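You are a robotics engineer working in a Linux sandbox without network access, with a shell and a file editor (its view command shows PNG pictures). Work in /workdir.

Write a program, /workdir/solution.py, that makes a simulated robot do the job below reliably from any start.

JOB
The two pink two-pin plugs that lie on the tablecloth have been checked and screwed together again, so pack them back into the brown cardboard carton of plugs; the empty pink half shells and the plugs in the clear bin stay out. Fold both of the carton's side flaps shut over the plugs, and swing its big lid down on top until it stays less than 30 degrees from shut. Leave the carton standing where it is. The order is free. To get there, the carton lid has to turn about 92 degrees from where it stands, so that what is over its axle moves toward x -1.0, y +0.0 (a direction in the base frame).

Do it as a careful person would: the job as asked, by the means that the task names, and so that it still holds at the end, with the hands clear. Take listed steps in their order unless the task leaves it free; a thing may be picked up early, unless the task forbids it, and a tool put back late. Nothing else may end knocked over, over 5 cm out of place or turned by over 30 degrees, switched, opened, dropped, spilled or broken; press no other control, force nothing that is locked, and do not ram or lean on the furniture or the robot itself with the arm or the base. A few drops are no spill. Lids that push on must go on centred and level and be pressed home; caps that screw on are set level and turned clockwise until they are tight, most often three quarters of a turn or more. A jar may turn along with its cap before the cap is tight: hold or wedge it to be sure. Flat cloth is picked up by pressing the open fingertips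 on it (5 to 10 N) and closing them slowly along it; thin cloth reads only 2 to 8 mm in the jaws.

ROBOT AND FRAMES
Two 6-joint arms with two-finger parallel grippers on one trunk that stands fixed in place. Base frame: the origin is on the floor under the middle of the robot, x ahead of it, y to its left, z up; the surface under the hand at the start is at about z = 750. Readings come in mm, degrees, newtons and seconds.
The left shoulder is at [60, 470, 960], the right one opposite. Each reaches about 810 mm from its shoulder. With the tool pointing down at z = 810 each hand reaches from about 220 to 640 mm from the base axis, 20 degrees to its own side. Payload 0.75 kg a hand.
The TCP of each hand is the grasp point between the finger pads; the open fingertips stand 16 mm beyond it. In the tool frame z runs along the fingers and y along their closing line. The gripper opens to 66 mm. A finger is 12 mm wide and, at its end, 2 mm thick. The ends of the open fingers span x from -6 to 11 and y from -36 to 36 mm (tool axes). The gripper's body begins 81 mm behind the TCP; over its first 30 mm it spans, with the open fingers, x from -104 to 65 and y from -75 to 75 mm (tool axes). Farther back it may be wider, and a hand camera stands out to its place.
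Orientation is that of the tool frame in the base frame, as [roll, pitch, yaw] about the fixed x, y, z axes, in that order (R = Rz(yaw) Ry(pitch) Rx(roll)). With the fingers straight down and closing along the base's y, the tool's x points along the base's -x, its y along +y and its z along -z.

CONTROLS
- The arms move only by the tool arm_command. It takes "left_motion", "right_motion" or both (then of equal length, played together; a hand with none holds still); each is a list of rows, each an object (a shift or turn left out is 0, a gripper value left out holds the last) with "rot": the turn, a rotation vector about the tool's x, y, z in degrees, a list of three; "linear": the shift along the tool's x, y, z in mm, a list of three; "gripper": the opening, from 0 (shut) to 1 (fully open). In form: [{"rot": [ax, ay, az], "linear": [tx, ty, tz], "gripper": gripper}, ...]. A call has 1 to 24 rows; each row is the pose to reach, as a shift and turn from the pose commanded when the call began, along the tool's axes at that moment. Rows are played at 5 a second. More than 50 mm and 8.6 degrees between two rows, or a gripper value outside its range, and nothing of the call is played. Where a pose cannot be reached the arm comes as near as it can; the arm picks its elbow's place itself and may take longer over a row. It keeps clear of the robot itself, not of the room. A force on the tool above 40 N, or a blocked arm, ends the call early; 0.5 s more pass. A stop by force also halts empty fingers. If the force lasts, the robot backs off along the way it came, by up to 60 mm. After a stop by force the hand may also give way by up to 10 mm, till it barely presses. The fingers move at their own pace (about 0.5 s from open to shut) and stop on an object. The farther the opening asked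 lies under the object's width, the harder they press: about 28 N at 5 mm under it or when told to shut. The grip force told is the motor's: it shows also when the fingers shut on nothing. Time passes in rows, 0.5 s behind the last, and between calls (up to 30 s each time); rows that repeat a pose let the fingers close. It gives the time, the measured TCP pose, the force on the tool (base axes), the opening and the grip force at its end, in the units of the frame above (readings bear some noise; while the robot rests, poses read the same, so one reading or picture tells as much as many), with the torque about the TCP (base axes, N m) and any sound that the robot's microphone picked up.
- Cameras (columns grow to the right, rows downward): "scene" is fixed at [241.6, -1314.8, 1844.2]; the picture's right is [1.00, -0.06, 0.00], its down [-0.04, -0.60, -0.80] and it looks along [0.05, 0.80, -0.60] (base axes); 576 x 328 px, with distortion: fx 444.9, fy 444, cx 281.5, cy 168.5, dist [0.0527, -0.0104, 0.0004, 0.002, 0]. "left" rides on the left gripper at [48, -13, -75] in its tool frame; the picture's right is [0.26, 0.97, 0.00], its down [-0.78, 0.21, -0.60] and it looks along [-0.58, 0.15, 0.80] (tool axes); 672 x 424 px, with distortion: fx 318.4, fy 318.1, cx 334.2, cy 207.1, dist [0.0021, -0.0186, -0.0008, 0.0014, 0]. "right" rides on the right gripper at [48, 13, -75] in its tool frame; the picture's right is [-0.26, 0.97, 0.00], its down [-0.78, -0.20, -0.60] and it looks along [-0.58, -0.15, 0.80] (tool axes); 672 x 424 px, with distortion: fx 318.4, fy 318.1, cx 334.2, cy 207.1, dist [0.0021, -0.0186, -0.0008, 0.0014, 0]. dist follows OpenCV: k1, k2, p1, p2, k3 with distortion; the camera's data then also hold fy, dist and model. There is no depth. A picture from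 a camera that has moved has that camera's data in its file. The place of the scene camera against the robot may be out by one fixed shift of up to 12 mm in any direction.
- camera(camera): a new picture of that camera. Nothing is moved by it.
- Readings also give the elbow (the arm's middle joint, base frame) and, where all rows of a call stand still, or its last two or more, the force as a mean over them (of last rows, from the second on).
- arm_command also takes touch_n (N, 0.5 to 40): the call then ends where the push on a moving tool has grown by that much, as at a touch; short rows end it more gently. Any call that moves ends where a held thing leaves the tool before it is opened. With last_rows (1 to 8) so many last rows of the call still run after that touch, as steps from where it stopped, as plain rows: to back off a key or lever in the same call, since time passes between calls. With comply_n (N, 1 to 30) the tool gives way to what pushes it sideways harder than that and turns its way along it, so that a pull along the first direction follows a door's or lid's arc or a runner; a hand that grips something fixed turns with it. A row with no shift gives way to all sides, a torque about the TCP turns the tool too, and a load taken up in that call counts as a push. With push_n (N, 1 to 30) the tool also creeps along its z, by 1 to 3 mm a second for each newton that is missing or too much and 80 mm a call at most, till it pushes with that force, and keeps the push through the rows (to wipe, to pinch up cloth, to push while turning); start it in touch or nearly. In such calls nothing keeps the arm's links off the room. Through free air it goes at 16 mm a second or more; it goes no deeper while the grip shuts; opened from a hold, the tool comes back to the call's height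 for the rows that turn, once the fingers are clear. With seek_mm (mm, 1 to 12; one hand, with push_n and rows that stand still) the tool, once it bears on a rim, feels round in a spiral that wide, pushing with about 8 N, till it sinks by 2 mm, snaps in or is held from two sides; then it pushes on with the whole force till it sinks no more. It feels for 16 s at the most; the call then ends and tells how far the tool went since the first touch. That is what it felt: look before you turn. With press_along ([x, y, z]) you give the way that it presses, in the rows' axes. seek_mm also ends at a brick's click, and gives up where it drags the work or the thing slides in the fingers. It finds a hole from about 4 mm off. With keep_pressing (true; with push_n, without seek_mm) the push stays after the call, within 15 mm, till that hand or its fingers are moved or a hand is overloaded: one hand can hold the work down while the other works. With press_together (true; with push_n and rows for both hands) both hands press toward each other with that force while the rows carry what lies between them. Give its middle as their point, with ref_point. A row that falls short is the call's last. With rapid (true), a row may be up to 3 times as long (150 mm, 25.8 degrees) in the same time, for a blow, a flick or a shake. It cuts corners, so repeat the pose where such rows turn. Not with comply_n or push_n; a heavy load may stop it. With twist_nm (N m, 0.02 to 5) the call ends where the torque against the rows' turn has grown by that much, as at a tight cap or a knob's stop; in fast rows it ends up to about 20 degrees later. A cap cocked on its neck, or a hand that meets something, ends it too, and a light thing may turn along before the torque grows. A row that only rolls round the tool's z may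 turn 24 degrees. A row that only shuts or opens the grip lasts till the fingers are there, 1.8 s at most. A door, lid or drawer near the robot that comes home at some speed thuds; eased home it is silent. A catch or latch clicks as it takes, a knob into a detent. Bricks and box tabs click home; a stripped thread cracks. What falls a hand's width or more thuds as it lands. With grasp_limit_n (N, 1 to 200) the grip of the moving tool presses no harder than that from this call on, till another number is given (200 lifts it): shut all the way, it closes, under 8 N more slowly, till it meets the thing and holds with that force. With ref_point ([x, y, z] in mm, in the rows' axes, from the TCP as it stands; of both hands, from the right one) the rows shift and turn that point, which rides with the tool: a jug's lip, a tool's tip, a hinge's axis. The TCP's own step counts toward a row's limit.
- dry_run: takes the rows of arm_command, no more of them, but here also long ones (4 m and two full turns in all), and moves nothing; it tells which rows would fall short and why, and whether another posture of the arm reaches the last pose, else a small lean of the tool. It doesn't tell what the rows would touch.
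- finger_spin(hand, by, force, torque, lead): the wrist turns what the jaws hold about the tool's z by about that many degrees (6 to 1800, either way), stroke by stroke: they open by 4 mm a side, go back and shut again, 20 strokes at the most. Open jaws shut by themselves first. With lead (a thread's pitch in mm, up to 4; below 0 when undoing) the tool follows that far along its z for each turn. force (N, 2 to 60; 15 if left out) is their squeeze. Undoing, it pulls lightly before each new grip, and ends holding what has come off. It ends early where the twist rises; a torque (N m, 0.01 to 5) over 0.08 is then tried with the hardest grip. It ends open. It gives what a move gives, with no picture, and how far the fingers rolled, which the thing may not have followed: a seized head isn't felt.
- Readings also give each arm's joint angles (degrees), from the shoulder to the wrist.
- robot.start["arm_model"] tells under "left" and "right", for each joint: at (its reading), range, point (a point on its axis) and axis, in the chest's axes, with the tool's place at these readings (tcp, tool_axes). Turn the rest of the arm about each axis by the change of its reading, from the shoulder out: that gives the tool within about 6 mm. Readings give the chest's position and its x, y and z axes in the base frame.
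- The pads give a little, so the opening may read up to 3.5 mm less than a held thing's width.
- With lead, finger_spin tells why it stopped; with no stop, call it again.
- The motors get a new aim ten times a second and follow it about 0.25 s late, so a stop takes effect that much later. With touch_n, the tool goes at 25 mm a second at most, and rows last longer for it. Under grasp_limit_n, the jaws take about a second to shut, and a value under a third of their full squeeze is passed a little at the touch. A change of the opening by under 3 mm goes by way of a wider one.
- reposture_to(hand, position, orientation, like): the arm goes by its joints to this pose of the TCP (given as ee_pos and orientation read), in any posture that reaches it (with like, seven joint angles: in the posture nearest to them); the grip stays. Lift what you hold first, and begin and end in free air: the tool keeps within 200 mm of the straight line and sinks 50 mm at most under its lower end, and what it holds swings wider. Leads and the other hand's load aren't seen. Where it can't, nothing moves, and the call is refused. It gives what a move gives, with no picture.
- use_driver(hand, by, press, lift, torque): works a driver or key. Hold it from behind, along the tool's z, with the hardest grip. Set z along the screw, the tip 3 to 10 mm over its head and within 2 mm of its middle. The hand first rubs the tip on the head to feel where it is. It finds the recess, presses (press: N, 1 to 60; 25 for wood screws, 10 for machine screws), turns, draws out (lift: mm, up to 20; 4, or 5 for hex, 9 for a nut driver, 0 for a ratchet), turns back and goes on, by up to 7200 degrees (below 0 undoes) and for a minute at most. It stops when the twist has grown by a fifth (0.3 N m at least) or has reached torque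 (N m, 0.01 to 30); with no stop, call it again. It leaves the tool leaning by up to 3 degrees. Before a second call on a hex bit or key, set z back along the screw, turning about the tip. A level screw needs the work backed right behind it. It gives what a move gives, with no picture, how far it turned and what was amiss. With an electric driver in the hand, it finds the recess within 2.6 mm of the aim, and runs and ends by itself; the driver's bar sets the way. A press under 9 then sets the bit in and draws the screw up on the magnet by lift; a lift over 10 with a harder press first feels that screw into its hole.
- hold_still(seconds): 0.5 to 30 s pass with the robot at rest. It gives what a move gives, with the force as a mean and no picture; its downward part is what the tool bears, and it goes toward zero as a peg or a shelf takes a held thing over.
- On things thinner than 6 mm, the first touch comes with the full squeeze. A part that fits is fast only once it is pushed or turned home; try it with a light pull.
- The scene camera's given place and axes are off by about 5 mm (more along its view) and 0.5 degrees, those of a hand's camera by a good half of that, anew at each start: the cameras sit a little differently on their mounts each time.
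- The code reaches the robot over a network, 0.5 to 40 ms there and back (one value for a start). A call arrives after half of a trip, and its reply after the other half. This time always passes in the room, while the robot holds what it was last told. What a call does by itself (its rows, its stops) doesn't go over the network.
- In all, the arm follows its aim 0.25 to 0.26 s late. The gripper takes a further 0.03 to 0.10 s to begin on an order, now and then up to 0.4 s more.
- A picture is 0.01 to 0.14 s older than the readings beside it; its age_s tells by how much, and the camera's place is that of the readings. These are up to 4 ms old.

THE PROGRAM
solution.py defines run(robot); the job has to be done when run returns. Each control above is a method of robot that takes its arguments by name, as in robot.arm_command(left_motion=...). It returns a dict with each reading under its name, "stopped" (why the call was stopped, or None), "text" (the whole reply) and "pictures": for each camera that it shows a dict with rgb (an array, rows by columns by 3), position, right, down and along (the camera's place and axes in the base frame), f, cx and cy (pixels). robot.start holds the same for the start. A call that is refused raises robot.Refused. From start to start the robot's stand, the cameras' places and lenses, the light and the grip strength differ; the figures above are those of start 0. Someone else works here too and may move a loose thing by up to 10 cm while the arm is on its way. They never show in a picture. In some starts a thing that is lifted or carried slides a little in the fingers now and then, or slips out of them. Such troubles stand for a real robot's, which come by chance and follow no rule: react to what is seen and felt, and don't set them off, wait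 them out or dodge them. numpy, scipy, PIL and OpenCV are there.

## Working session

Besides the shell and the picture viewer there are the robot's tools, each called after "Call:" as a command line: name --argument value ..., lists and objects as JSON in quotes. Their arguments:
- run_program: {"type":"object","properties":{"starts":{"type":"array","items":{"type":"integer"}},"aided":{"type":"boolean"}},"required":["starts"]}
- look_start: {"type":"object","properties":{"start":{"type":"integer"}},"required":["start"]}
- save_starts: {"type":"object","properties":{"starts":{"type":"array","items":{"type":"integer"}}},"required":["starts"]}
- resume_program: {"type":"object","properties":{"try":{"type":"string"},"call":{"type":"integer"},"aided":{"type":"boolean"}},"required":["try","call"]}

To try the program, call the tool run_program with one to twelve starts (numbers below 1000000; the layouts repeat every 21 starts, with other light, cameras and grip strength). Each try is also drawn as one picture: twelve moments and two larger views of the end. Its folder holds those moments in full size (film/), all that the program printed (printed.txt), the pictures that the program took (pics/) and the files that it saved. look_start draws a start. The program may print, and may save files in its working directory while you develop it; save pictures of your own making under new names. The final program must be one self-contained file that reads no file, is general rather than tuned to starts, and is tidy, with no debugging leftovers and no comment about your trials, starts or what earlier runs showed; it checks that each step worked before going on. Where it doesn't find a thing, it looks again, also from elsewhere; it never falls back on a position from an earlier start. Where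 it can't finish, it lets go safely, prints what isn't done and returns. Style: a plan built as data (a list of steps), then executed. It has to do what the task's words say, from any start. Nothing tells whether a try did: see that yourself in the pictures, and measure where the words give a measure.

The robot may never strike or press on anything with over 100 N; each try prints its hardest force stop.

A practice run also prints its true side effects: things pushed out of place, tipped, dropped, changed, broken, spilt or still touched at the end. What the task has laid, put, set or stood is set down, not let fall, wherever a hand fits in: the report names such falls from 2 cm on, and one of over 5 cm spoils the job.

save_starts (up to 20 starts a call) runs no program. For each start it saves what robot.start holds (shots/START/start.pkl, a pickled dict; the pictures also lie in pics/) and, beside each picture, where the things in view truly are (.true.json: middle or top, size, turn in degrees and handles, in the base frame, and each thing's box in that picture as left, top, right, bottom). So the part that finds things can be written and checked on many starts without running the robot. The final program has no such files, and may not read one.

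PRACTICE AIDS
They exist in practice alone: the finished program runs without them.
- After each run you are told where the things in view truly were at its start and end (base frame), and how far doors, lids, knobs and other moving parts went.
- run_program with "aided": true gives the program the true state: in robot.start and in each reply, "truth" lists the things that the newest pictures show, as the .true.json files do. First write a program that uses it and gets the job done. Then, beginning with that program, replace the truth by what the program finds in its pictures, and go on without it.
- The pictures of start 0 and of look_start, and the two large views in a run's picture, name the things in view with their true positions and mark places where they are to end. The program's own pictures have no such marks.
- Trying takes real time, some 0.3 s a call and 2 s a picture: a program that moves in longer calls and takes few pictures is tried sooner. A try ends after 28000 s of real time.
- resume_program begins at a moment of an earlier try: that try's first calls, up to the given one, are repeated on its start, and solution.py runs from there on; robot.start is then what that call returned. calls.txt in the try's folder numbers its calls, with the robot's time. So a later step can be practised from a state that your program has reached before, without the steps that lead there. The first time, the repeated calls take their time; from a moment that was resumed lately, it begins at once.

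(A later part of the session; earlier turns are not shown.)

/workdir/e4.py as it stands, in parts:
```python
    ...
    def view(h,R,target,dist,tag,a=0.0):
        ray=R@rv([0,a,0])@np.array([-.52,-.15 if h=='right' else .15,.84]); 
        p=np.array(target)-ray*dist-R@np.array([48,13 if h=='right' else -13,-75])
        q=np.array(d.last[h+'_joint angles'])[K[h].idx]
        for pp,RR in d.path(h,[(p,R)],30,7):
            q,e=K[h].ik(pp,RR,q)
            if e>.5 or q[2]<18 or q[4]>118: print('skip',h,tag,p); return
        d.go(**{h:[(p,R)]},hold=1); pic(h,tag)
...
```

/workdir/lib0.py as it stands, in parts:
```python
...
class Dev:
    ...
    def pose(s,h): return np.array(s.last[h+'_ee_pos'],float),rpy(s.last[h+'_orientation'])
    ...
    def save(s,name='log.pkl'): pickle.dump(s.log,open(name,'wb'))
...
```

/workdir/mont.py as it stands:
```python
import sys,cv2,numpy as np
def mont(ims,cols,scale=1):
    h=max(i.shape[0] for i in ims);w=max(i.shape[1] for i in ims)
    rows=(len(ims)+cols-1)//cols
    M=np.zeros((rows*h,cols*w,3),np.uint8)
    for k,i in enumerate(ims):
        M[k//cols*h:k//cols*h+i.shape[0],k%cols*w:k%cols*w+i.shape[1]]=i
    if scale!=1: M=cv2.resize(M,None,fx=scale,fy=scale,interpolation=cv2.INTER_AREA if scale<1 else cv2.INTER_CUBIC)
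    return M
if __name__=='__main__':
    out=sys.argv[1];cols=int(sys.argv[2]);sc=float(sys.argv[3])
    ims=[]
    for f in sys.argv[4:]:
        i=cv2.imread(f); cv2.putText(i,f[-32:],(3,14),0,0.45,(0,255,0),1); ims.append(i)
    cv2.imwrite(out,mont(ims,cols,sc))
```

View /workdir/v/a.png

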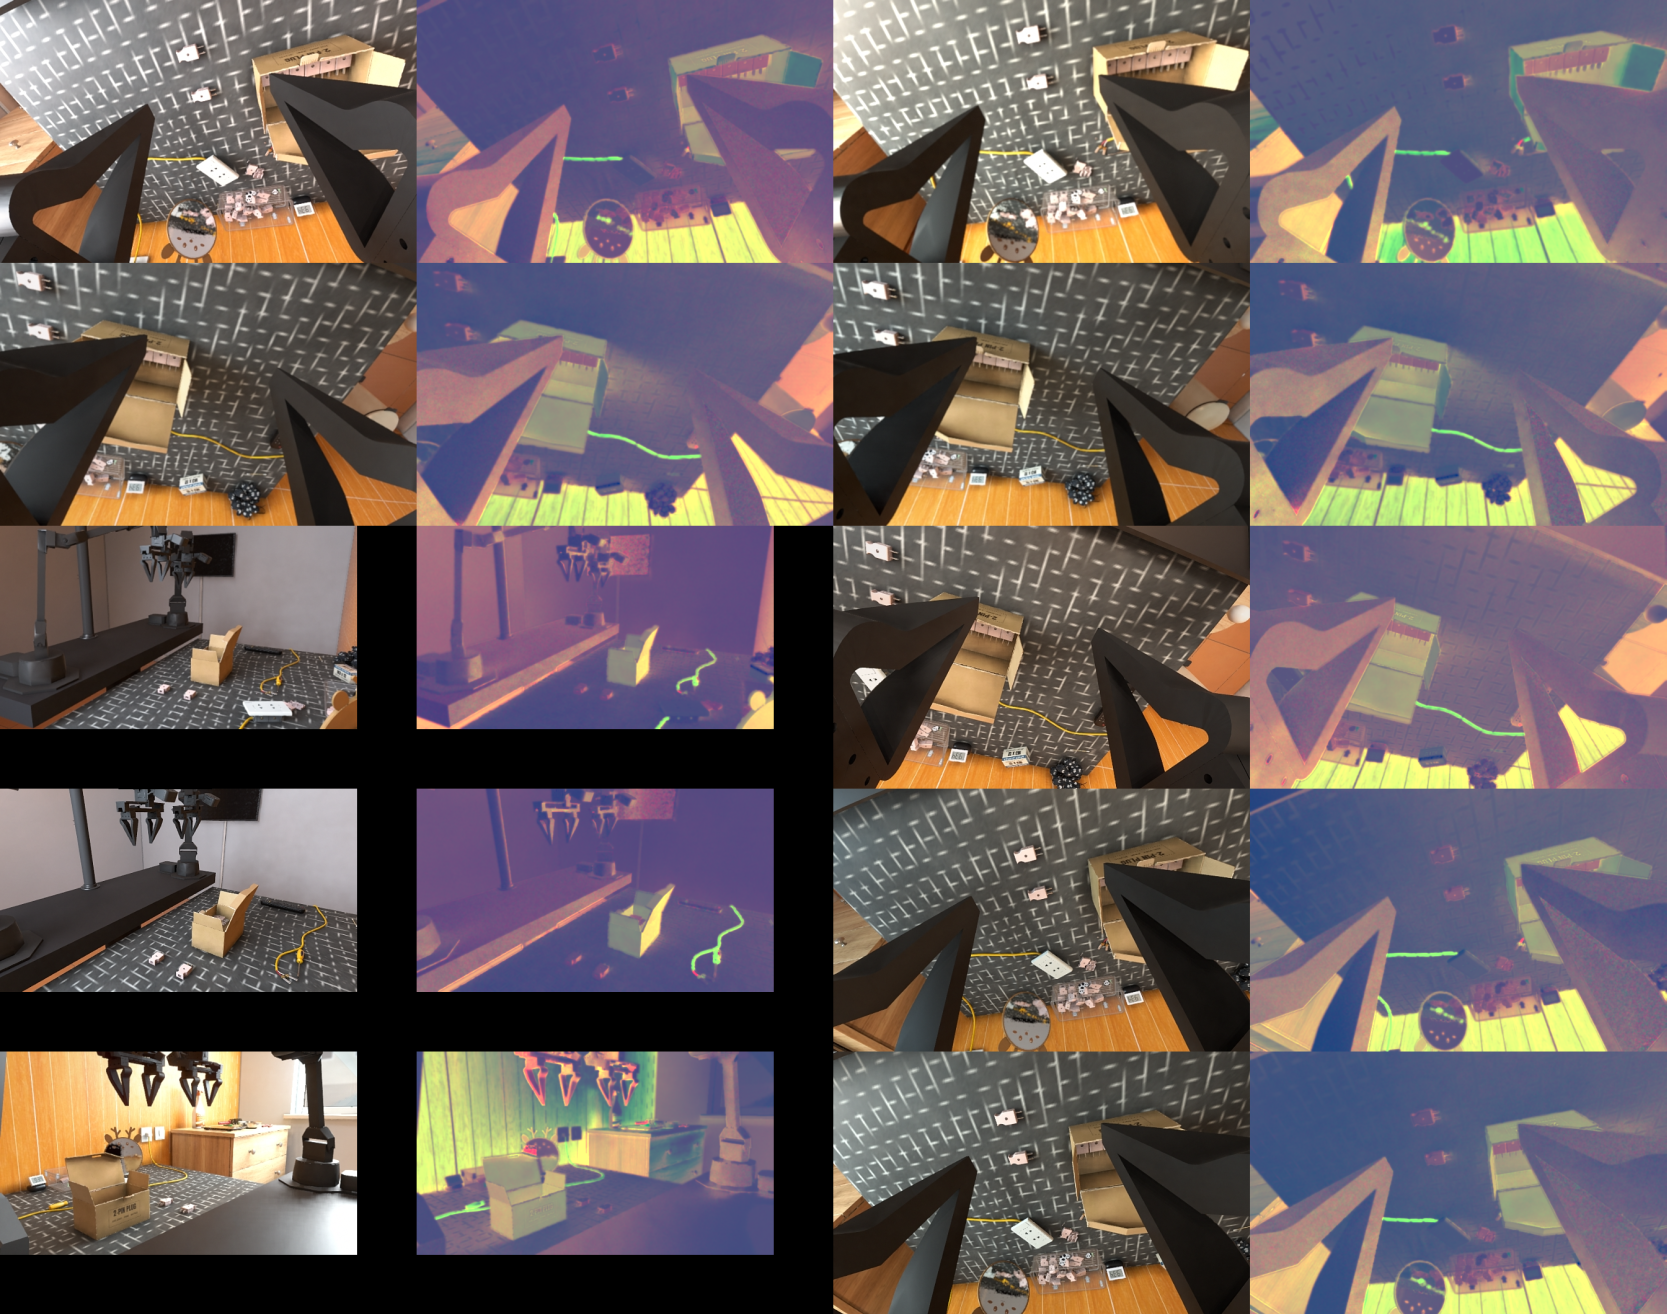

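```bash
cd /workdir; cat > vis1.py <<'E'
import numpy as np, cv2
from scipy import ndimage
from scipy.spatial.transform import Rotation
def turn(v): return Rotation.from_rotvec(np.asarray(v,float),degrees=True).as_matrix()
def turn_of(R): return Rotation.from_matrix(R).as_rotvec(degrees=True)
def frame(R=np.eye(3),p=(0,0,0)):
    T=np.eye(4);T[:3,:3]=R;T[:3,3]=p;return T
def apply(T,P): return np.asarray(P,float)@T[:3,:3].T+T[:3,3]
inv=np.linalg.inv
def nudge(x): return frame(turn(x[:3]),x[3:6])
def tool_reading(r,h): return frame(Rotation.from_euler('xyz',r[h+'_orientation'],degrees=True).as_matrix(),r[h+'_ee_pos'])
def cam_reading(c): return frame(Rotation.from_matrix(np.array([c['right'],c['down'],c['along']]).T).as_matrix(),c['position'])
def finger(gap,side):
    g=gap/2
    P=[(x,g+y,16) for x in(-6,11) for y in(0,2)]+[(x,g+y,-42) for x in(-26,27) for y in(3,27)]+[(x,g+y,-66) for x in(-32,32) for y in(3,29)]
    return np.array(P,float)*[1,side,1]
class View:
    def __init__(s,c,mount=None,gap=66):
        s.K=np.array([[c['f'],0,c['cx']],[0,c.get('fy',c['f']),c['cy']],[0,0,1]])
        h,w=c['rgb'].shape[:2]
        mx,my=cv2.initUndistortRectifyMap(s.K,np.array(c.get('dist',np.zeros(5)),float),None,s.K,(w,h),cv2.CV_32FC1)
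        s.rgb=cv2.remap(np.ascontiguousarray(c['rgb']),mx,my,cv2.INTER_LINEAR,borderMode=cv2.BORDER_REPLICATE)
        s.pose=cam_reading(c)
        hid=np.zeros((h,w),np.uint8)
        if mount is not None:
            for side in(-1,1):
                u=s.pixels(apply(inv(mount),finger(gap,side)))
                cv2.fillConvexPoly(hid,cv2.convexHull(u.astype(np.int32)),1)
            hid=cv2.dilate(hid,cv2.getStructuringElement(cv2.MORPH_ELLIPSE,(25,25)))
        s.free=(hid==0)&(mx>0)&(mx<w-1)&(my>0)&(my<h-1)
        L=np.log(cv2.GaussianBlur(s.rgb.astype(np.float32),(0,0),.6)+8)
        s.light=L.mean(2); red=L[...,0]-L[...,1]; yel=L[...,1]-L[...,2]
        grey=s.free&(yel<np.percentile(yel[s.free],45))
        s.red=red-np.median(red[grey]); s.yellow=yel-np.median(yel[grey])
    def pixels(s,P):
        z=np.maximum(P[...,2:],4); return P[...,:2]/z*[s.K[0,0],s.K[1,1]]+s.K[:2,2]
    def card(s):
        return (np.clip((s.yellow-.12)/.14,0,1)*np.clip((.95-s.yellow-np.maximum(s.red-.3,0))/.3,0,1)).astype(np.float32)
def sample(im,u): return ndimage.map_coordinates(im,[u[...,1],u[...,0]],order=1,cval=0,output=np.float32)
SH=np.array([56,92.5,92, 44,53,-47,46,-47,46, 107,84,-30,25,92,91.5,56,93,0,0.])
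def carton_faces(angles,sh=SH):
    a,b,h,ln,lw,n0,n1,w0,w1,L,Lc,yc,lip,lw_,fy,hx,hz,lipx,lipy=sh
    box=np.array([(-a,-b),(a,-b),(a,b),(-a,b)])
    F=[[(*box[i],0),(*box[i-1],0),(*box[i-1],h),(*box[i],h)] for i in range(4)]+[[(*c,h) for c in box]]
    for s,t,l,x0,x1 in((-1,angles[0],ln,n0,n1),(1,angles[1],lw,w0,w1)):
        t=np.radians(t);y=s*(fy-l*np.cos(t));z=h+l*np.sin(t)
        F.append([(x0,s*fy,h),(x1,s*fy,h),(x1,y,z),(x0,y,z)])
    t=np.radians(angles[2])
    def lid(r,y,d=0): return (hx-r*np.cos(t)-d*np.sin(t),y,hz+r*np.sin(t)-d*np.cos(t))
    F.append([lid(0,-lw_),lid(0,lw_),lid(L,lw_),lid(L,yc),lid(Lc,-lw_)])
    F.append([lid(L,lw_),lid(L,yc),lid(L+lipx,yc,lip),lid(L+lipx,lw_,lip)])
    F.append([lid(L,yc),lid(Lc,-lw_),lid(Lc+lipy,-lw_,lip),lid(L+lipy,yc,lip)])
    return [np.array(f,float) for f in F]
def silhouette(view,faces,scale=1):
    h,w=view.free.shape; m=np.zeros((int(h*scale),int(w*scale)),np.uint8)
    for f in faces: cv2.fillConvexPoly(m,np.round(((view.pixels(f)+.5)*scale-.5)*16).astype(np.int32),1,shift=4)
    return m
def outline(view,faces,spacing=5):
    """weights on the vertices for points on the silhouette, and outward normals"""
    V=np.concatenate(faces); u=view.pixels(V); W=[];N=[];k=0;seen=set()
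    for f in faces:
        for i in range(len(f)):
            a,b=k+i,k+(i+1)%len(f); key=tuple(np.round(V[a]+V[b],1))
            d=u[b]-u[a]; n=min(int(np.hypot(*d)/spacing),80)
            if key in seen or n<1 or min(V[a,2],V[b,2])<10: continue
            seen.add(key); t=(np.arange(n)+.5)/n; w=np.zeros((n,len(V))); w[:,a]=1-t; w[:,b]=t
            W.append(w);N.append(np.tile([d[1],-d[0]]/np.hypot(*d),(n,1)))
        k+=len(f)
    W=np.concatenate(W);N=np.concatenate(N); p=view.pixels(W@V); m=silhouette(view,faces,2)
    plus,minus=[sample(m,(p+s*N)*2+.5)>.5 for s in(1.2,-2.5)]; plus2,minus2=[sample(m,(p+s*N)*2+.5)>.5 for s in(2.5,-1.2)]
    keep=((~plus&minus&~plus2)|(plus2&~minus2&~minus))&(sample(view.free.view(np.uint8),p)>.99)
    return W[keep],(N*np.where(plus2,-1,1)[:,None])[keep]
def find_edges(view,feature,p,N,reach):
    s=np.arange(-reach-3,reach+3.1,.5); u=p[:,None]+s[None,:,None]*N[:,None]; T=N[:,::-1]*[1,-1]
    prof=sum(sample(feature,u+k*T[:,None]) for k in(-1.5,0,1.5))/3
    ok=ndimage.minimum_filter1d(sample(view.free.view(np.uint8),u),11,axis=1)>.99
    step=-ndimage.gaussian_filter1d(prof,2.4,axis=1,order=1)*2.4*2.5*ok
    score=step*np.exp(-.5*(s/reach)**2)*(np.abs(s)<=reach)
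    i=np.clip(score.argmax(1),1,len(s)-2);r=np.arange(len(p));a,b,c=step[r,i-1],step[r,i],step[r,i+1]
    return s[i]+.25*np.clip((a-c)/np.minimum(a-2*b+c,-1e-6),-2,2),b
def fit_outline(view,feature,model,sigma,x=None,reaches=(20,14,10,7,5,4,3,3),least=.06,spacing=5):
    sigma=np.asarray(sigma,float); x=np.zeros(len(sigma)) if x is None else np.array(x,float)
    for reach in reaches:
        faces=model(x); W,N=outline(view,faces,spacing)
        if len(W)<8: return x,np.zeros((len(x),len(x))),0,0
        V=np.concatenate(faces); p=view.pixels(W@V)
        off,strength=find_edges(view,feature,p,N,reach)
        J=np.stack([((view.pixels(W@np.concatenate(model(x+e*.02)))-p)*N).sum(1)/.02 for e in np.eye(len(x))],1)
        w0=np.clip(strength/least-.5,0,1); dx=np.zeros(len(x)); noise=max(1.5,reach/2)
        for _ in range(6):
            r=off-J@dx; w=w0/(1+(r/(.3*reach))**2)/noise**2
            H=J.T@(J*w[:,None]); dx=np.linalg.solve(H+np.diag(sigma**-2),J.T@(w*off)-x/sigma**2)
        x=x+dx
    good=(w0>.5)&(np.abs(off-J@dx)<1.5)
    fit_outline.last=(p,N,off,good,J,w)
    return x,H,good.mean(),good.sum()
def coarse_turn(view,feature,faces,limit=70):
    """turn of the faces about the camera that lays their silhouette best on the feature"""
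    k=.25; f=cv2.resize((feature-.5)*view.free,None,fx=k,fy=k,interpolation=cv2.INTER_AREA).astype(np.float32); n=int(limit*k)
    f=cv2.copyMakeBorder(f,n,n,n,n,cv2.BORDER_CONSTANT,value=0); best=(-1e9,None)
    c=np.concatenate(faces).mean(0); c/=np.linalg.norm(c)
    for roll in(-8,-4,0,4,8):
        R=turn(c*roll); m=silhouette(view,[q@R.T for q in faces],k)
        t=(2.*m-cv2.dilate(m,np.ones((7,7),np.uint8))).astype(np.float32)
        sc=cv2.matchTemplate(f,t,cv2.TM_CCORR); _,v,_,(i,j)=cv2.minMaxLoc(sc)
        if v>best[0]:
            d=c/c[2]+[(i-n)/k/view.K[0,0],(j-n)/k/view.K[1,1],0]; d/=np.linalg.norm(d)
            best=(v,turn(np.degrees(np.cross(c,d)))@R)
    return best[1]
def show(view,faces,s=1):
    im=cv2.resize(view.rgb[:,:,::-1],None,fx=s,fy=s,interpolation=cv2.INTER_CUBIC).copy()
    fr=cv2.resize(view.free.view(np.uint8),None,fx=s,fy=s); im[cv2.morphologyEx(fr,cv2.MORPH_GRADIENT,np.ones((2,2)))>0]=(255,128,0)
    p,N,off,good,_,_=fit_outline.last
    for q,g in zip(p,good): cv2.circle(im,tuple(np.round(((q+.5)*s-.5)*16).astype(int)),20,(0,255,0) if g else (0,0,255),-1,cv2.LINE_AA,4)
    return im
E
cat > t1.py <<'E'
from vis1 import *
import pickle,time
from mont import mont
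np.set_printoptions(precision=1,suppress=True,linewidth=200)
ANG=np.array([103.2,105.4,106.6])
out=[];ims=[]
for s,y0 in((3,-50),(4,0),(14,50)):
    log=pickle.load(open(f'runs/006_start{s}/log.pkl','rb')); st=log[0][2]
    for i,(tag,h,r) in enumerate(log):
        if h=='scene' or tag[0] not in'cs': continue
        mount=inv(tool_reading(st,h))@cam_reading(st['pictures'][h])
        v=View(r['pictures'][h],mount); C=frame(p=(454,y0,750)); tool=v.pose@inv(mount)
        def model(x,sh=SH): 
            T=inv(tool@nudge(x)@mount)@C; return [apply(T,f) for f in carton_faces(ANG,sh)]
        t=time.time()
        R=coarse_turn(v,v.card(),model(np.zeros(6))); D=mount@frame(R.T)@inv(mount)
        feat=np.minimum(v.yellow,.9-v.yellow).astype(np.float32)
        x,H,q,n=fit_outline(v,v.card()*.15+np.clip(v.yellow,0,.5)*np.clip((1.-v.yellow)/.3,0,1),model,[8,8,8,30,30,30],np.r_[turn_of(D[:3,:3]),D[:3,3]])
        sd=np.sqrt(np.diag(np.linalg.inv(H+1e-6*np.eye(6))))
        print(s,i,tag,h[0],'rot',tool[:3,:3]@x[:3],'pos',tool[:3,:3]@x[3:],'sd',sd,f'{q:.2f}',n)
        out.append((s,i,h,tool,x,H,q,np.array(r[h+'_joint angles']),mount)); ims.append(show(v,model(x)))
pickle.dump(out,open('fits.pkl','wb'))
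cv2.imwrite('v/a.png',mont(ims[::4],4,.7))
E
python3 t1.py
```

```text
3 1 start l rot [ 3.1 -1.1  1.9] pos [22.2 -3.8  0.5] sd [0.3 0.5 0.3 3.3 2.2 1.3] 0.76 82
3 2 start r rot [2.2 5.  5.1] pos [19.3  4.5  9.3] sd [ 2.8  0.8  0.6  3.8 17.8 12. ] 0.80 61
3 3 c0 r rot [ 0.6 -1.7  4.8] pos [-16.8   1.1   0.6] sd [0.5 0.4 0.5 1.9 3.1 1.2] 0.84 117
3 4 c1 r rot [ 1.  -1.9  4.6] pos [-14.8  -0.7   1.3] sd [0.3 0.3 0.3 1.2 1.8 0.8] 0.85 125
3 5 c2 r rot [-2.  -1.8  3.1] pos [-14.8   4.5  -9.1] sd [0.4 0.7 0.3 2.1 2.  2.1] 0.81 124
3 6 c3 r rot [0.6 1.6 4.9] pos [-6.2  0.2  4.4] sd [0.4 0.4 0.3 1.7 2.6 1.1] 0.71 97
3 7 c4 r rot [0.6 1.8 4.8] pos [-4.9 -0.5  5.3] sd [0.3 0.3 0.2 0.7 1.3 0.7] 0.60 104
3 8 c5 r rot [ 4.1 -0.   4.5] pos [-10.1 -13.1  -8.1] sd [0.3 0.5 0.2 1.8 1.1 2. ] 0.76 131
3 9 c7 r rot [-0.8  0.1  3.9] pos [-3.4  4.7 11.2] sd [0.6 1.1 0.2 4.4 2.1 3.7] 0.62 88
3 10 c8 r rot [ 3.6 -0.   4.2] pos [-3.1 -9.  -5.3] sd [0.4 0.5 0.1 1.4 1.3 1.7] 0.60 105
3 11 c9 r rot [ 0.9 -2.6  2.2] pos [-2.9 -7.6  5.7] sd [0.3 0.3 0.2 1.  1.1 1.1] 0.61 92
3 12 c10 r rot [3.1 0.7 4.6] pos [ -4.7 -13.    3. ] sd [0.3 0.2 0.2 0.8 1.2 1. ] 0.85 95
3 21 c1 l rot [-1.4 -9.3  0.1] pos [-25.   34.4 -28.1] sd [0.6 0.6 0.4 2.2 3.  2.4] 0.78 98
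3 22 c3 l rot [ 2.9 -3.3  1.6] pos [-0.9  2.6 -2.9] sd [0.2 0.3 0.2 1.1 1.1 1. ] 0.85 149
3 23 c5 l rot [ 4.9 -2.7 -0.8] pos [-0.9 -0.4 -1.6] sd [0.4 0.6 0.1 2.5 1.5 2.1] 0.87 123
3 24 c6 l rot [ 3.8 -3.1 -0.9] pos [-2.2  1.2 -5.3] sd [0.4 0.4 0.1 1.1 1.  1.2] 0.81 140
4 1 start l rot [-1.2  4.2  1.4] pos [36.1  5.   1.7] sd [0.5 0.8 0.4 5.3 3.1 1.1] 0.86 80
4 2 start r rot [ 2.6  2.2 -3.4] pos [20.2 16.8  2.9] sd [0.4 0.4 0.3 2.8 2.5 2. ] 0.84 82
4 3 c0 r rot [ 3.  -2.  -3.4] pos [-11.   10.5  -4.9] sd [0.5 0.4 0.5 1.9 3.2 1.1] 0.78 111
4 4 c1 r rot [ 2.6 -2.3 -3.9] pos [-9.  12.  -3.8] sd [0.3 0.3 0.3 1.3 1.7 0.8] 0.78 118
4 5 c2 r rot [ 3.9 -2.3 -3.4] pos [ -9.6  13.9 -10.7] sd [0.3 0.8 0.2 2.4 1.4 2.5] 0.84 134
4 6 c3 r rot [ 2.8  0.4 -3.3] pos [ 3.5 18.   0.2] sd [0.4 0.4 0.3 1.6 2.2 1. ] 0.74 104
4 7 c4 r rot [ 3.6 -0.2 -3. ] pos [ 0.8 12.7 -0. ] sd [0.3 0.3 0.2 0.8 1.1 0.7] 0.73 116
4 8 c5 r rot [ 5.4 -1.3 -3.2] pos [-4.2  7.4 -3.7] sd [0.2 0.3 0.1 0.9 1.  1.1] 0.78 155
4 9 c7 r rot [ 1.5 -0.5 -4.3] pos [ 1.2 19.8  6.7] sd [0.4 0.8 0.2 3.1 1.6 2.3] 0.67 107
4 10 c8 r rot [ 4.1  1.4 -4.1] pos [ 3.8 10.7  2.6] sd [0.5 0.3 0.1 0.9 1.2 1.2] 0.60 104
4 11 c9 r rot [ 2.5 -0.  -6.3] pos [5.1 4.5 1.9] sd [0.3 0.3 0.2 0.9 1.2 1. ] 0.66 108
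4 20 c0 l rot [-0.9 -3.1  1.3] pos [-9.8 -0.6 -6.6] sd [0.5 0.4 0.4 1.8 2.7 1.3] 0.81 117
4 21 c1 l rot [ 1.4 -0.1  1. ] pos [ 4.7 -8.8  0.4] sd [0.4 0.3 0.3 1.1 2.  0.9] 0.82 112
4 22 c2 l rot [ 2.  -0.3  1. ] pos [ 2.5 -9.7  1.7] sd [0.3 0.2 0.2 0.7 1.1 0.6] 0.82 115
4 23 c3 l rot [ 2.  -1.4  1.5] pos [-4.7 -8.3  1.2] sd [0.2 0.3 0.2 1.2 1.  1. ] 0.90 150
4 24 c5 l rot [ 0.5 -1.3  0.8] pos [-5.7 -2.  -4.4] sd [0.2 0.6 0.1 2.4 0.9 1.9] 0.87 148
4 25 c6 l rot [ 0.9 -0.6  0.5] pos [-3.4 -4.1 -2.1] sd [0.4 0.3 0.1 0.9 1.  1. ] 0.82 146
14 1 start l rot [-2.6 -0.1 -2.8] pos [-17.8   1.2  -3.5] sd [ 1.   2.6  0.8 15.4  7.6  8.5] 0.70 66
14 2 start r rot [ 0.4  2.1 -3.5] pos [31.4 -0.6 -4.6] sd [0.4 0.6 0.4 3.9 2.8 2.8] 0.80 67
14 3 c2 r rot [ 0.7 -3.9 -4.1] pos [ -4.5   5.5 -11.5] sd [0.4 0.6 0.2 2.2 1.7 1.7] 0.89 133
14 4 c3 r rot [-0.9 -1.  -4.1] pos [ 3.3  4.6 -4.5] sd [0.5 0.4 0.3 1.5 2.6 1. ] 0.80 98
14 5 c5 r rot [-0.6 -1.2 -4.5] pos [-0.8  2.8 -7.3] sd [0.2 0.6 0.2 2.4 1.  1.8] 0.67 126
14 6 c7 r rot [-3.   0.8 -3.6] pos [1.7 9.1 0.8] sd [0.4 0.8 0.2 3.  1.5 2.3] 0.69 108
14 7 c8 r rot [ 0.8  0.1 -3.9] pos [-1.5 -2.6 -8.9] sd [0.3 0.5 0.1 1.4 0.9 1.5] 0.72 132
14 8 c9 r rot [-1.7  0.4 -3.5] pos [-9.4  1.4  0.5] sd [0.3 0.3 0.2 1.1 1.2 1.2] 0.58 88
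14 17 c0 l rot [-3.3  0.1 -2.7] pos [-8.6  4.2  3.4] sd [0.5 0.4 0.4 2.  2.6 1.2] 0.79 112
14 18 c1 l rot [-1.2  3.5 -2.5] pos [ 0.9 -8.3  8.2] sd [0.4 0.3 0.3 1.2 2.1 0.9] 0.80 105
14 19 c2 l rot [-0.8  3.1 -2.1] pos [-1.3 -8.2  9.1] sd [0.3 0.2 0.2 0.7 1.  0.6] 0.84 135
14 20 c3 l rot [-3.4  2.2 -2.7] pos [-6.8  0.6  5.3] sd [0.4 0.3 0.2 0.9 1.8 1.3] 0.86 120
14 21 c5 l rot [-2.5  1.2 -1.9] pos [-3.2 -2.5 14. ] sd [0.5 0.5 0.1 2.1 1.9 1.9] 0.89 121
14 22 c6 l rot [-2.9  1.2 -1.7] pos [-3.8  0.  10.7] sd [0.4 0.3 0.1 0.9 1.3 1.2] 0.81 138
14 23 c7 l rot [-3.6  1.2 -2.6] pos [-11.8   4.1   5.7] sd [0.2 0.2 0.2 0.5 0.9 0.8] 0.91 105
```

View /workdir/v/a.png

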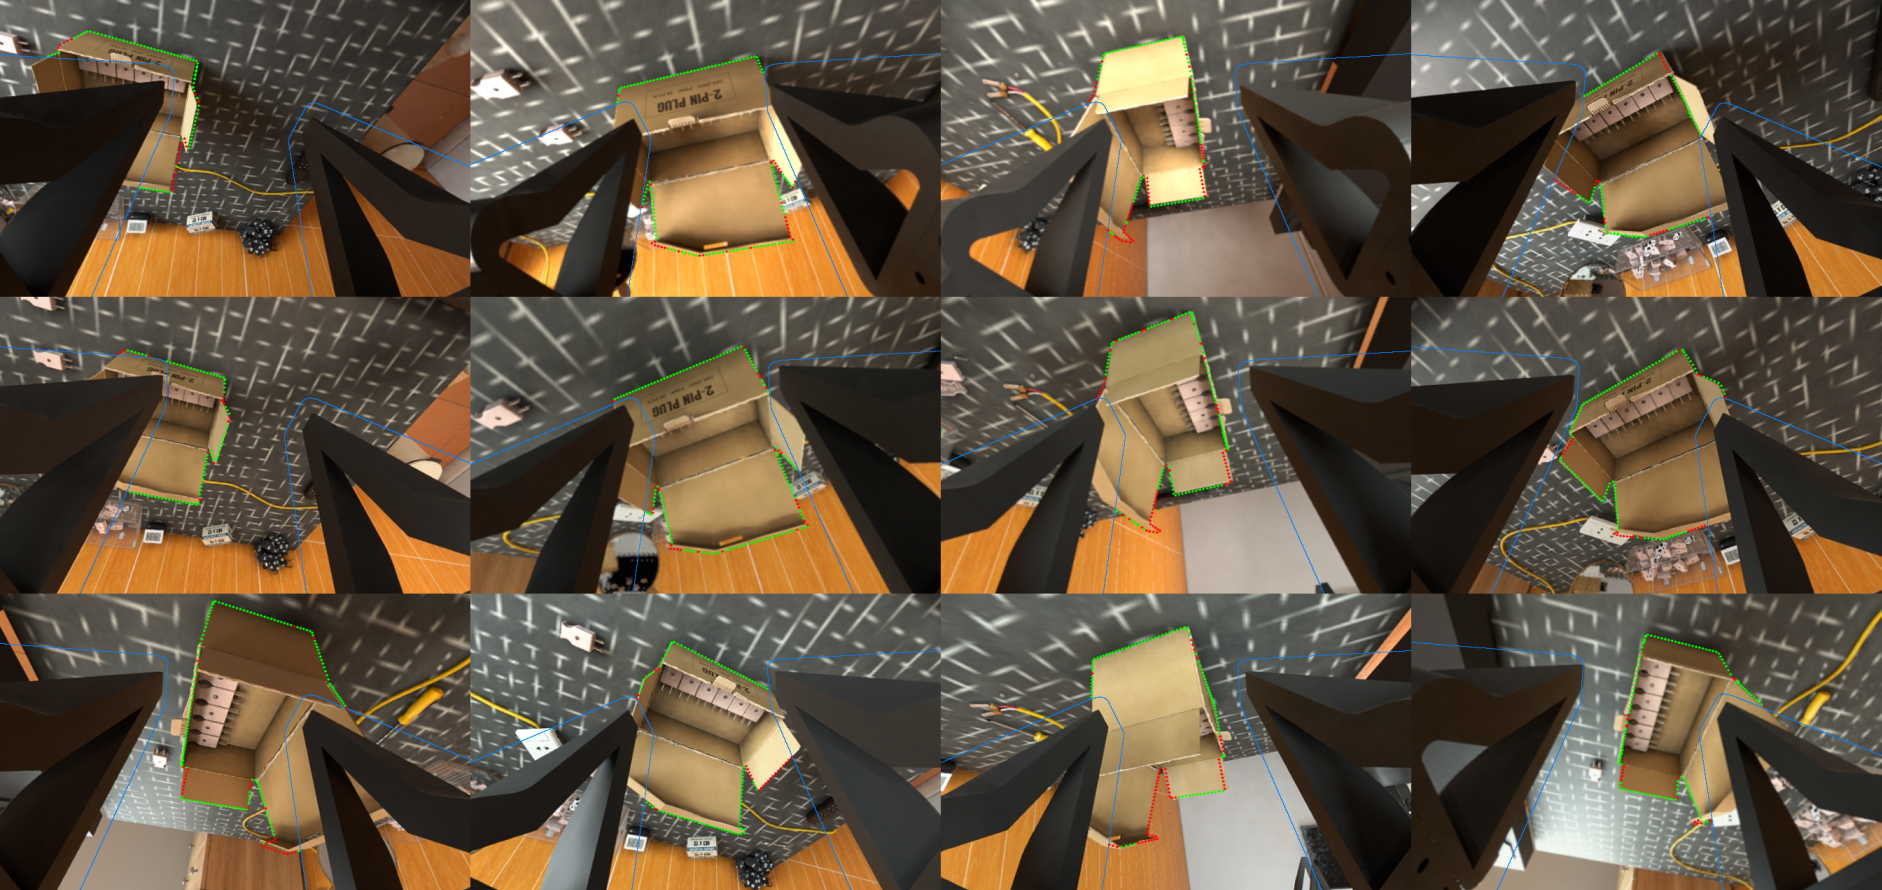

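```bash
cd /workdir; python3 - <<'E'
s=open('vis1.py').read()
s=s.replace("""        s.red=red-np.median(red[grey]); s.yellow=yel-np.median(yel[grey])
""","""        s.red=red-np.median(red[grey]); s.yellow=yel-np.median(yel[grey])
    def card_edge(s):
        G=cv2.GaussianBlur(s.rgb[...,1].astype(np.float32),(0,0),.6)+8
        return (G*(1-np.exp(-s.yellow))/100*np.clip((1.05-s.yellow-np.maximum(s.red-.3,0))/.25,0,1)).astype(np.float32)
""")
a=s.index('SH=');b=s.index('def silhouette')
s=s[:a]+'''NAMES='a b h ln lw n0 n1 w0 w1 L Lc yc lip lp lm fy hx hz lipx lipy n0t n1t w0t w1t r0 lpt lmt e0 e1 lipm'.split()
SH=np.array([56,92.5,92, 44,53,-47,46,-47,46, 107,84,-30,25,92,92,91.5,56,93,0,0.,-47,46,-47,46,0,92,92,0,0,25])
def carton_faces(angles,sh=SH):
    a,b,h,ln,lw,n0,n1,w0,w1,L,Lc,yc,lip,lp,lm,fy,hx,hz,lipx,lipy,n0t,n1t,w0t,w1t,r0,lpt,lmt,e0,e1,lipm=sh
    box=np.array([(-a,-b),(a,-b),(a,b),(-a,b)])
    F=[[(*box[i],0),(*box[i-1],0),(*box[i-1],h),(*box[i],h)] for i in range(4)]+[[(*c,h) for c in box]]
    for s,t,l,x0,x1,x0t,x1t in((-1,angles[0],ln,n0,n1,n0t,n1t),(1,angles[1],lw,w0,w1,w0t,w1t)):
        t=np.radians(t);y=s*(fy-l*np.cos(t));z=h+l*np.sin(t)
        F.append([(x0,s*fy,h),(x1,s*fy,h),(x1t,y,z),(x0t,y,z)])
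    t=np.radians(angles[2])
    def lid(r,y,d=0): return (hx-r*np.cos(t)-d*np.sin(t),y,hz+r*np.sin(t)-d*np.cos(t))
    F.append([lid(-1.5,-lm),lid(-1.5,lp),lid(L,lpt),lid(L,yc),lid(Lc,-lmt)])
    F.append([lid(L,lpt-e0),lid(L,yc),lid(L+lipx,yc,lip),lid(L+lipx,lpt-e0,lip)])
    F.append([lid(L,yc),lid(Lc,-lmt+e1),lid(Lc+lipy,-lmt+e1,lipm),lid(L+lipy,yc,lipm)])
    return [np.array(f,float) for f in F]
'''+s[b:]
open('vis1.py','w').write(s)
E
cat > t2.py <<'E'
from vis1 import *
import pickle,time
from mont import mont
np.set_printoptions(precision=1,suppress=True,linewidth=200)
ANG=np.array([103.2,105.4,106.6]);Y={3:-50,4:0,14:50}
logs={s:pickle.load(open(f'runs/006_start{s}/log.pkl','rb')) for s in Y}
D=[]
for s,i,h,tool,x,H,q,J,mount in pickle.load(open('fits.pkl','rb')):
    if i<3 : continue
    v=View(logs[s][i][2]['pictures'][h],mount); D.append(dict(s=s,i=i,h=h,tool=tool,x=x,J=J,mount=mount,v=v,f=v.card_edge()))
sh=SH.copy();sg=np.full(len(sh),5.);sg[:3]=.05;sg[15:18]=1
def mk(d):
    C=frame(p=(454,Y[d['s']],750))
    def model(x,s=None):
        T=inv(d['tool']@nudge(x)@d['mount'])@C; return [apply(T,f) for f in carton_faces(ANG,sh if s is None else s)]
    return model
for it in range(9):
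    A=np.diag(sg**-2.);b=(SH-sh)/sg**2;qs=[]
    for d in D:
        m=mk(d); d['x'],d['H'],q,n=fit_outline(d['v'],d['f'],m,[8,8,8,30,30,30],d['x'],reaches=(10,7,7) if it<4 else (5,4,3),least=.03);qs.append(q);d['q']=q
        faces=m(d['x']);W,N=outline(d['v'],faces);p=d['v'].pixels(W@np.concatenate(faces));reach=8 if it<4 else 4
        off,st=find_edges(d['v'],d['f'],p,N,reach);w=np.clip(st/.03-.5,0,1)/(1+(off/(.3*reach))**2)
        Js=np.stack([((d['v'].pixels(W@np.concatenate(m(d['x'],sh+e*.02)))-p)*N).sum(1)/.02 for e in np.eye(len(sh))],1)
        Jx=np.stack([((d['v'].pixels(W@np.concatenate(m(d['x']+e*.02)))-p)*N).sum(1)/.02 for e in np.eye(6)],1)
        Js=Js*np.sqrt(w)[:,None];Jx=Jx*np.sqrt(w)[:,None];o=off*np.sqrt(w)
        Pm=np.eye(len(o))-Jx@np.linalg.pinv(Jx); A+=Js.T@Pm@Js; b+=Js.T@Pm@o
    sh=sh+np.linalg.solve(A,b); print(it,np.mean(qs))
print(dict(zip(NAMES,np.round(sh,1).tolist())))
ims=[]
for d in D:
    m=mk(d); d['x'],d['H'],q,n=fit_outline(d['v'],d['f'],m,[8,8,8,30,30,30],d['x'],reaches=(4,3,3),least=.03); ims.append(show(d['v'],m(d['x'])))
    R=d['tool'][:3,:3];print(d['s'],d['i'],d['h'][0],R@d['x'][:3],R@d['x'][3:],f'{q:.2f}')
pickle.dump([{k:d[k] for k in d if k not in 'vf'} for d in D],open('fits2.pkl','wb'));np.save('sh.npy',sh)
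cv2.imwrite('v/a.png',mont([i[:,130:540] for i in ims[1::5]],4,1))
E
time python3 t2.py
```

```text
0 0.7762122023200859
1 0.8735743570827067
2 0.8856298677754014
3 0.8872389616691737
4 0.8918472884341243
5 0.8949497624487526
6 0.8945691878492713
7 0.8962958364391239
8 0.8961559230986451
{'a': 56.1, 'b': 92.5, 'h': 92.0, 'ln': 43.6, 'lw': 51.6, 'n0': -50.1, 'n1': 52.7, 'w0': -50.9, 'w1': 52.8, 'L': 107.8, 'Lc': 82.3, 'yc': -25.7, 'lip': 20.2, 'lp': 90.6, 'lm': 90.2, 'fy': 92.6, 'hx': 58.1, 'hz': 92.3, 'lipx': -0.9, 'lipy': -1.7, 'n0t': -44.5, 'n1t': 48.1, 'w0t': -49.5, 'w1t': 48.1, 'r0': 0.0, 'lpt': 91.9, 'lmt': 90.1, 'e0': 0.4, 'e1': -0.6, 'lipm': 27.7}
3 3 r [0.8 1.1 4.6] [-3.7  3.   7.7] 0.98
3 4 r [1.  0.7 4.4] [-4.8  1.6  7.1] 0.97
3 5 r [-1.3  1.3  3.5] [-6.3  2.6  0.6] 0.83
3 6 r [1.2 2.6 4.9] [-1.5 -1.3  7.2] 0.96
3 7 r [0.7 2.1 4.4] [-3.9 -0.1  7.5] 0.88
3 8 r [1.9 0.  4.3] [-7.2 -4.6  0.9] 0.84
3 9 r [1.5 0.4 4.2] [-0.1 -3.4  5. ] 0.80
3 10 r [2.  0.5 4.2] [ 0.3 -6.2  2. ] 0.85
3 11 r [ 0.5 -1.9  2.7] [ 0.4 -6.6  6.6] 0.83
3 12 r [2.  1.2 4.5] [-1.7 -7.5  2. ] 0.90
3 21 l [ 3.7 -2.8  2.1] [ 1.5  2.9 -7.8] 0.99
3 22 l [ 3.4 -3.5  2.1] [-0.3  0.3 -2.5] 0.88
3 23 l [ 4.6 -2.3 -0.3] [ 0.5  0.3 -2.8] 0.92
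3 24 l [ 4.6 -2.3 -0.6] [ 0.4 -1.1 -2.8] 0.86
4 3 r [ 2.9  1.  -3.7] [ 2.9 12.5  2.8] 0.97
4 4 r [ 3.   0.8 -3.9] [ 2.7 11.5  2.8] 0.97
4 5 r [ 4.4  1.  -2.9] [-1.7 10.8 -0.1] 0.90
4 6 r [ 3.2  0.2 -3.3] [ 2.4 15.   1.6] 0.99
4 7 r [ 3.  -0.2 -3.7] [ 1.1 14.9  1.2] 0.98
4 8 r [ 4.4 -2.7 -4.3] [-9.  12.7 -4.7] 0.92
4 9 r [ 3.8 -0.8 -4.7] [ 1.4 12.6 -0.3] 0.77
4 10 r [ 3.9 -0.4 -4.6] [ 1.2 12.5  0.6] 0.84
4 11 r [ 1.5 -0.2 -6. ] [5.8 5.7 4.2] 0.77
4 20 l [-0.7 -0.6  1.1] [ 1.8  0.7 -0.2] 0.98
4 21 l [ 0.3 -0.4  1.5] [ 2.4 -3.8  0.4] 1.00
4 22 l [ 0.9 -0.8  1.8] [ 0.1 -6.6  0.3] 0.99
4 23 l [ 1.7 -0.1  1.5] [ 2.1 -6.8  0.8] 0.91
4 24 l [ 0.9 -1.2  1.5] [-5.6 -4.  -3.4] 0.83
4 25 l [1.7 0.1 0.9] [-0.7 -6.4 -0.1] 0.86
14 3 r [ 0.6 -0.5 -4. ] [ 5.2  5.8 -1.5] 0.90
14 4 r [-1.1 -0.8 -4.6] [ 3.6  6.2 -2. ] 0.98
14 5 r [-0.9 -2.  -5.1] [-3.2  3.8 -5.3] 0.92
14 6 r [-1.8  0.9 -3.7] [ 3.2  4.6 -2.4] 0.83
14 7 r [-0.4  0.6 -3.8] [ 1.7  0.9 -7.2] 0.79
14 8 r [-1.2  2.2 -2.5] [-0.4  2.7 -3.4] 0.77
14 17 l [-2.9  2.4 -2.5] [2.5 3.3 9.2] 0.99
14 18 l [-2.6  3.3 -2.2] [-0.7 -1.6  7.8] 0.99
14 19 l [-2.2  2.9 -1.6] [-2.3 -3.4  8.1] 0.98
14 20 l [-2.7  3.  -2.3] [-2.5 -2.8  7.6] 0.90
14 21 l [-2.9  1.  -1.1] [-4.  -2.1 11. ] 0.92
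14 22 l [-2.8  1.3 -0.9] [-3.3 -1.2 10.1] 0.85
14 23 l [-3.2  1.6 -2.4] [-8.5  3.2  6. ] 0.91
real	0m7.544s
user	0m11.734s
sys	0m0.334s
```

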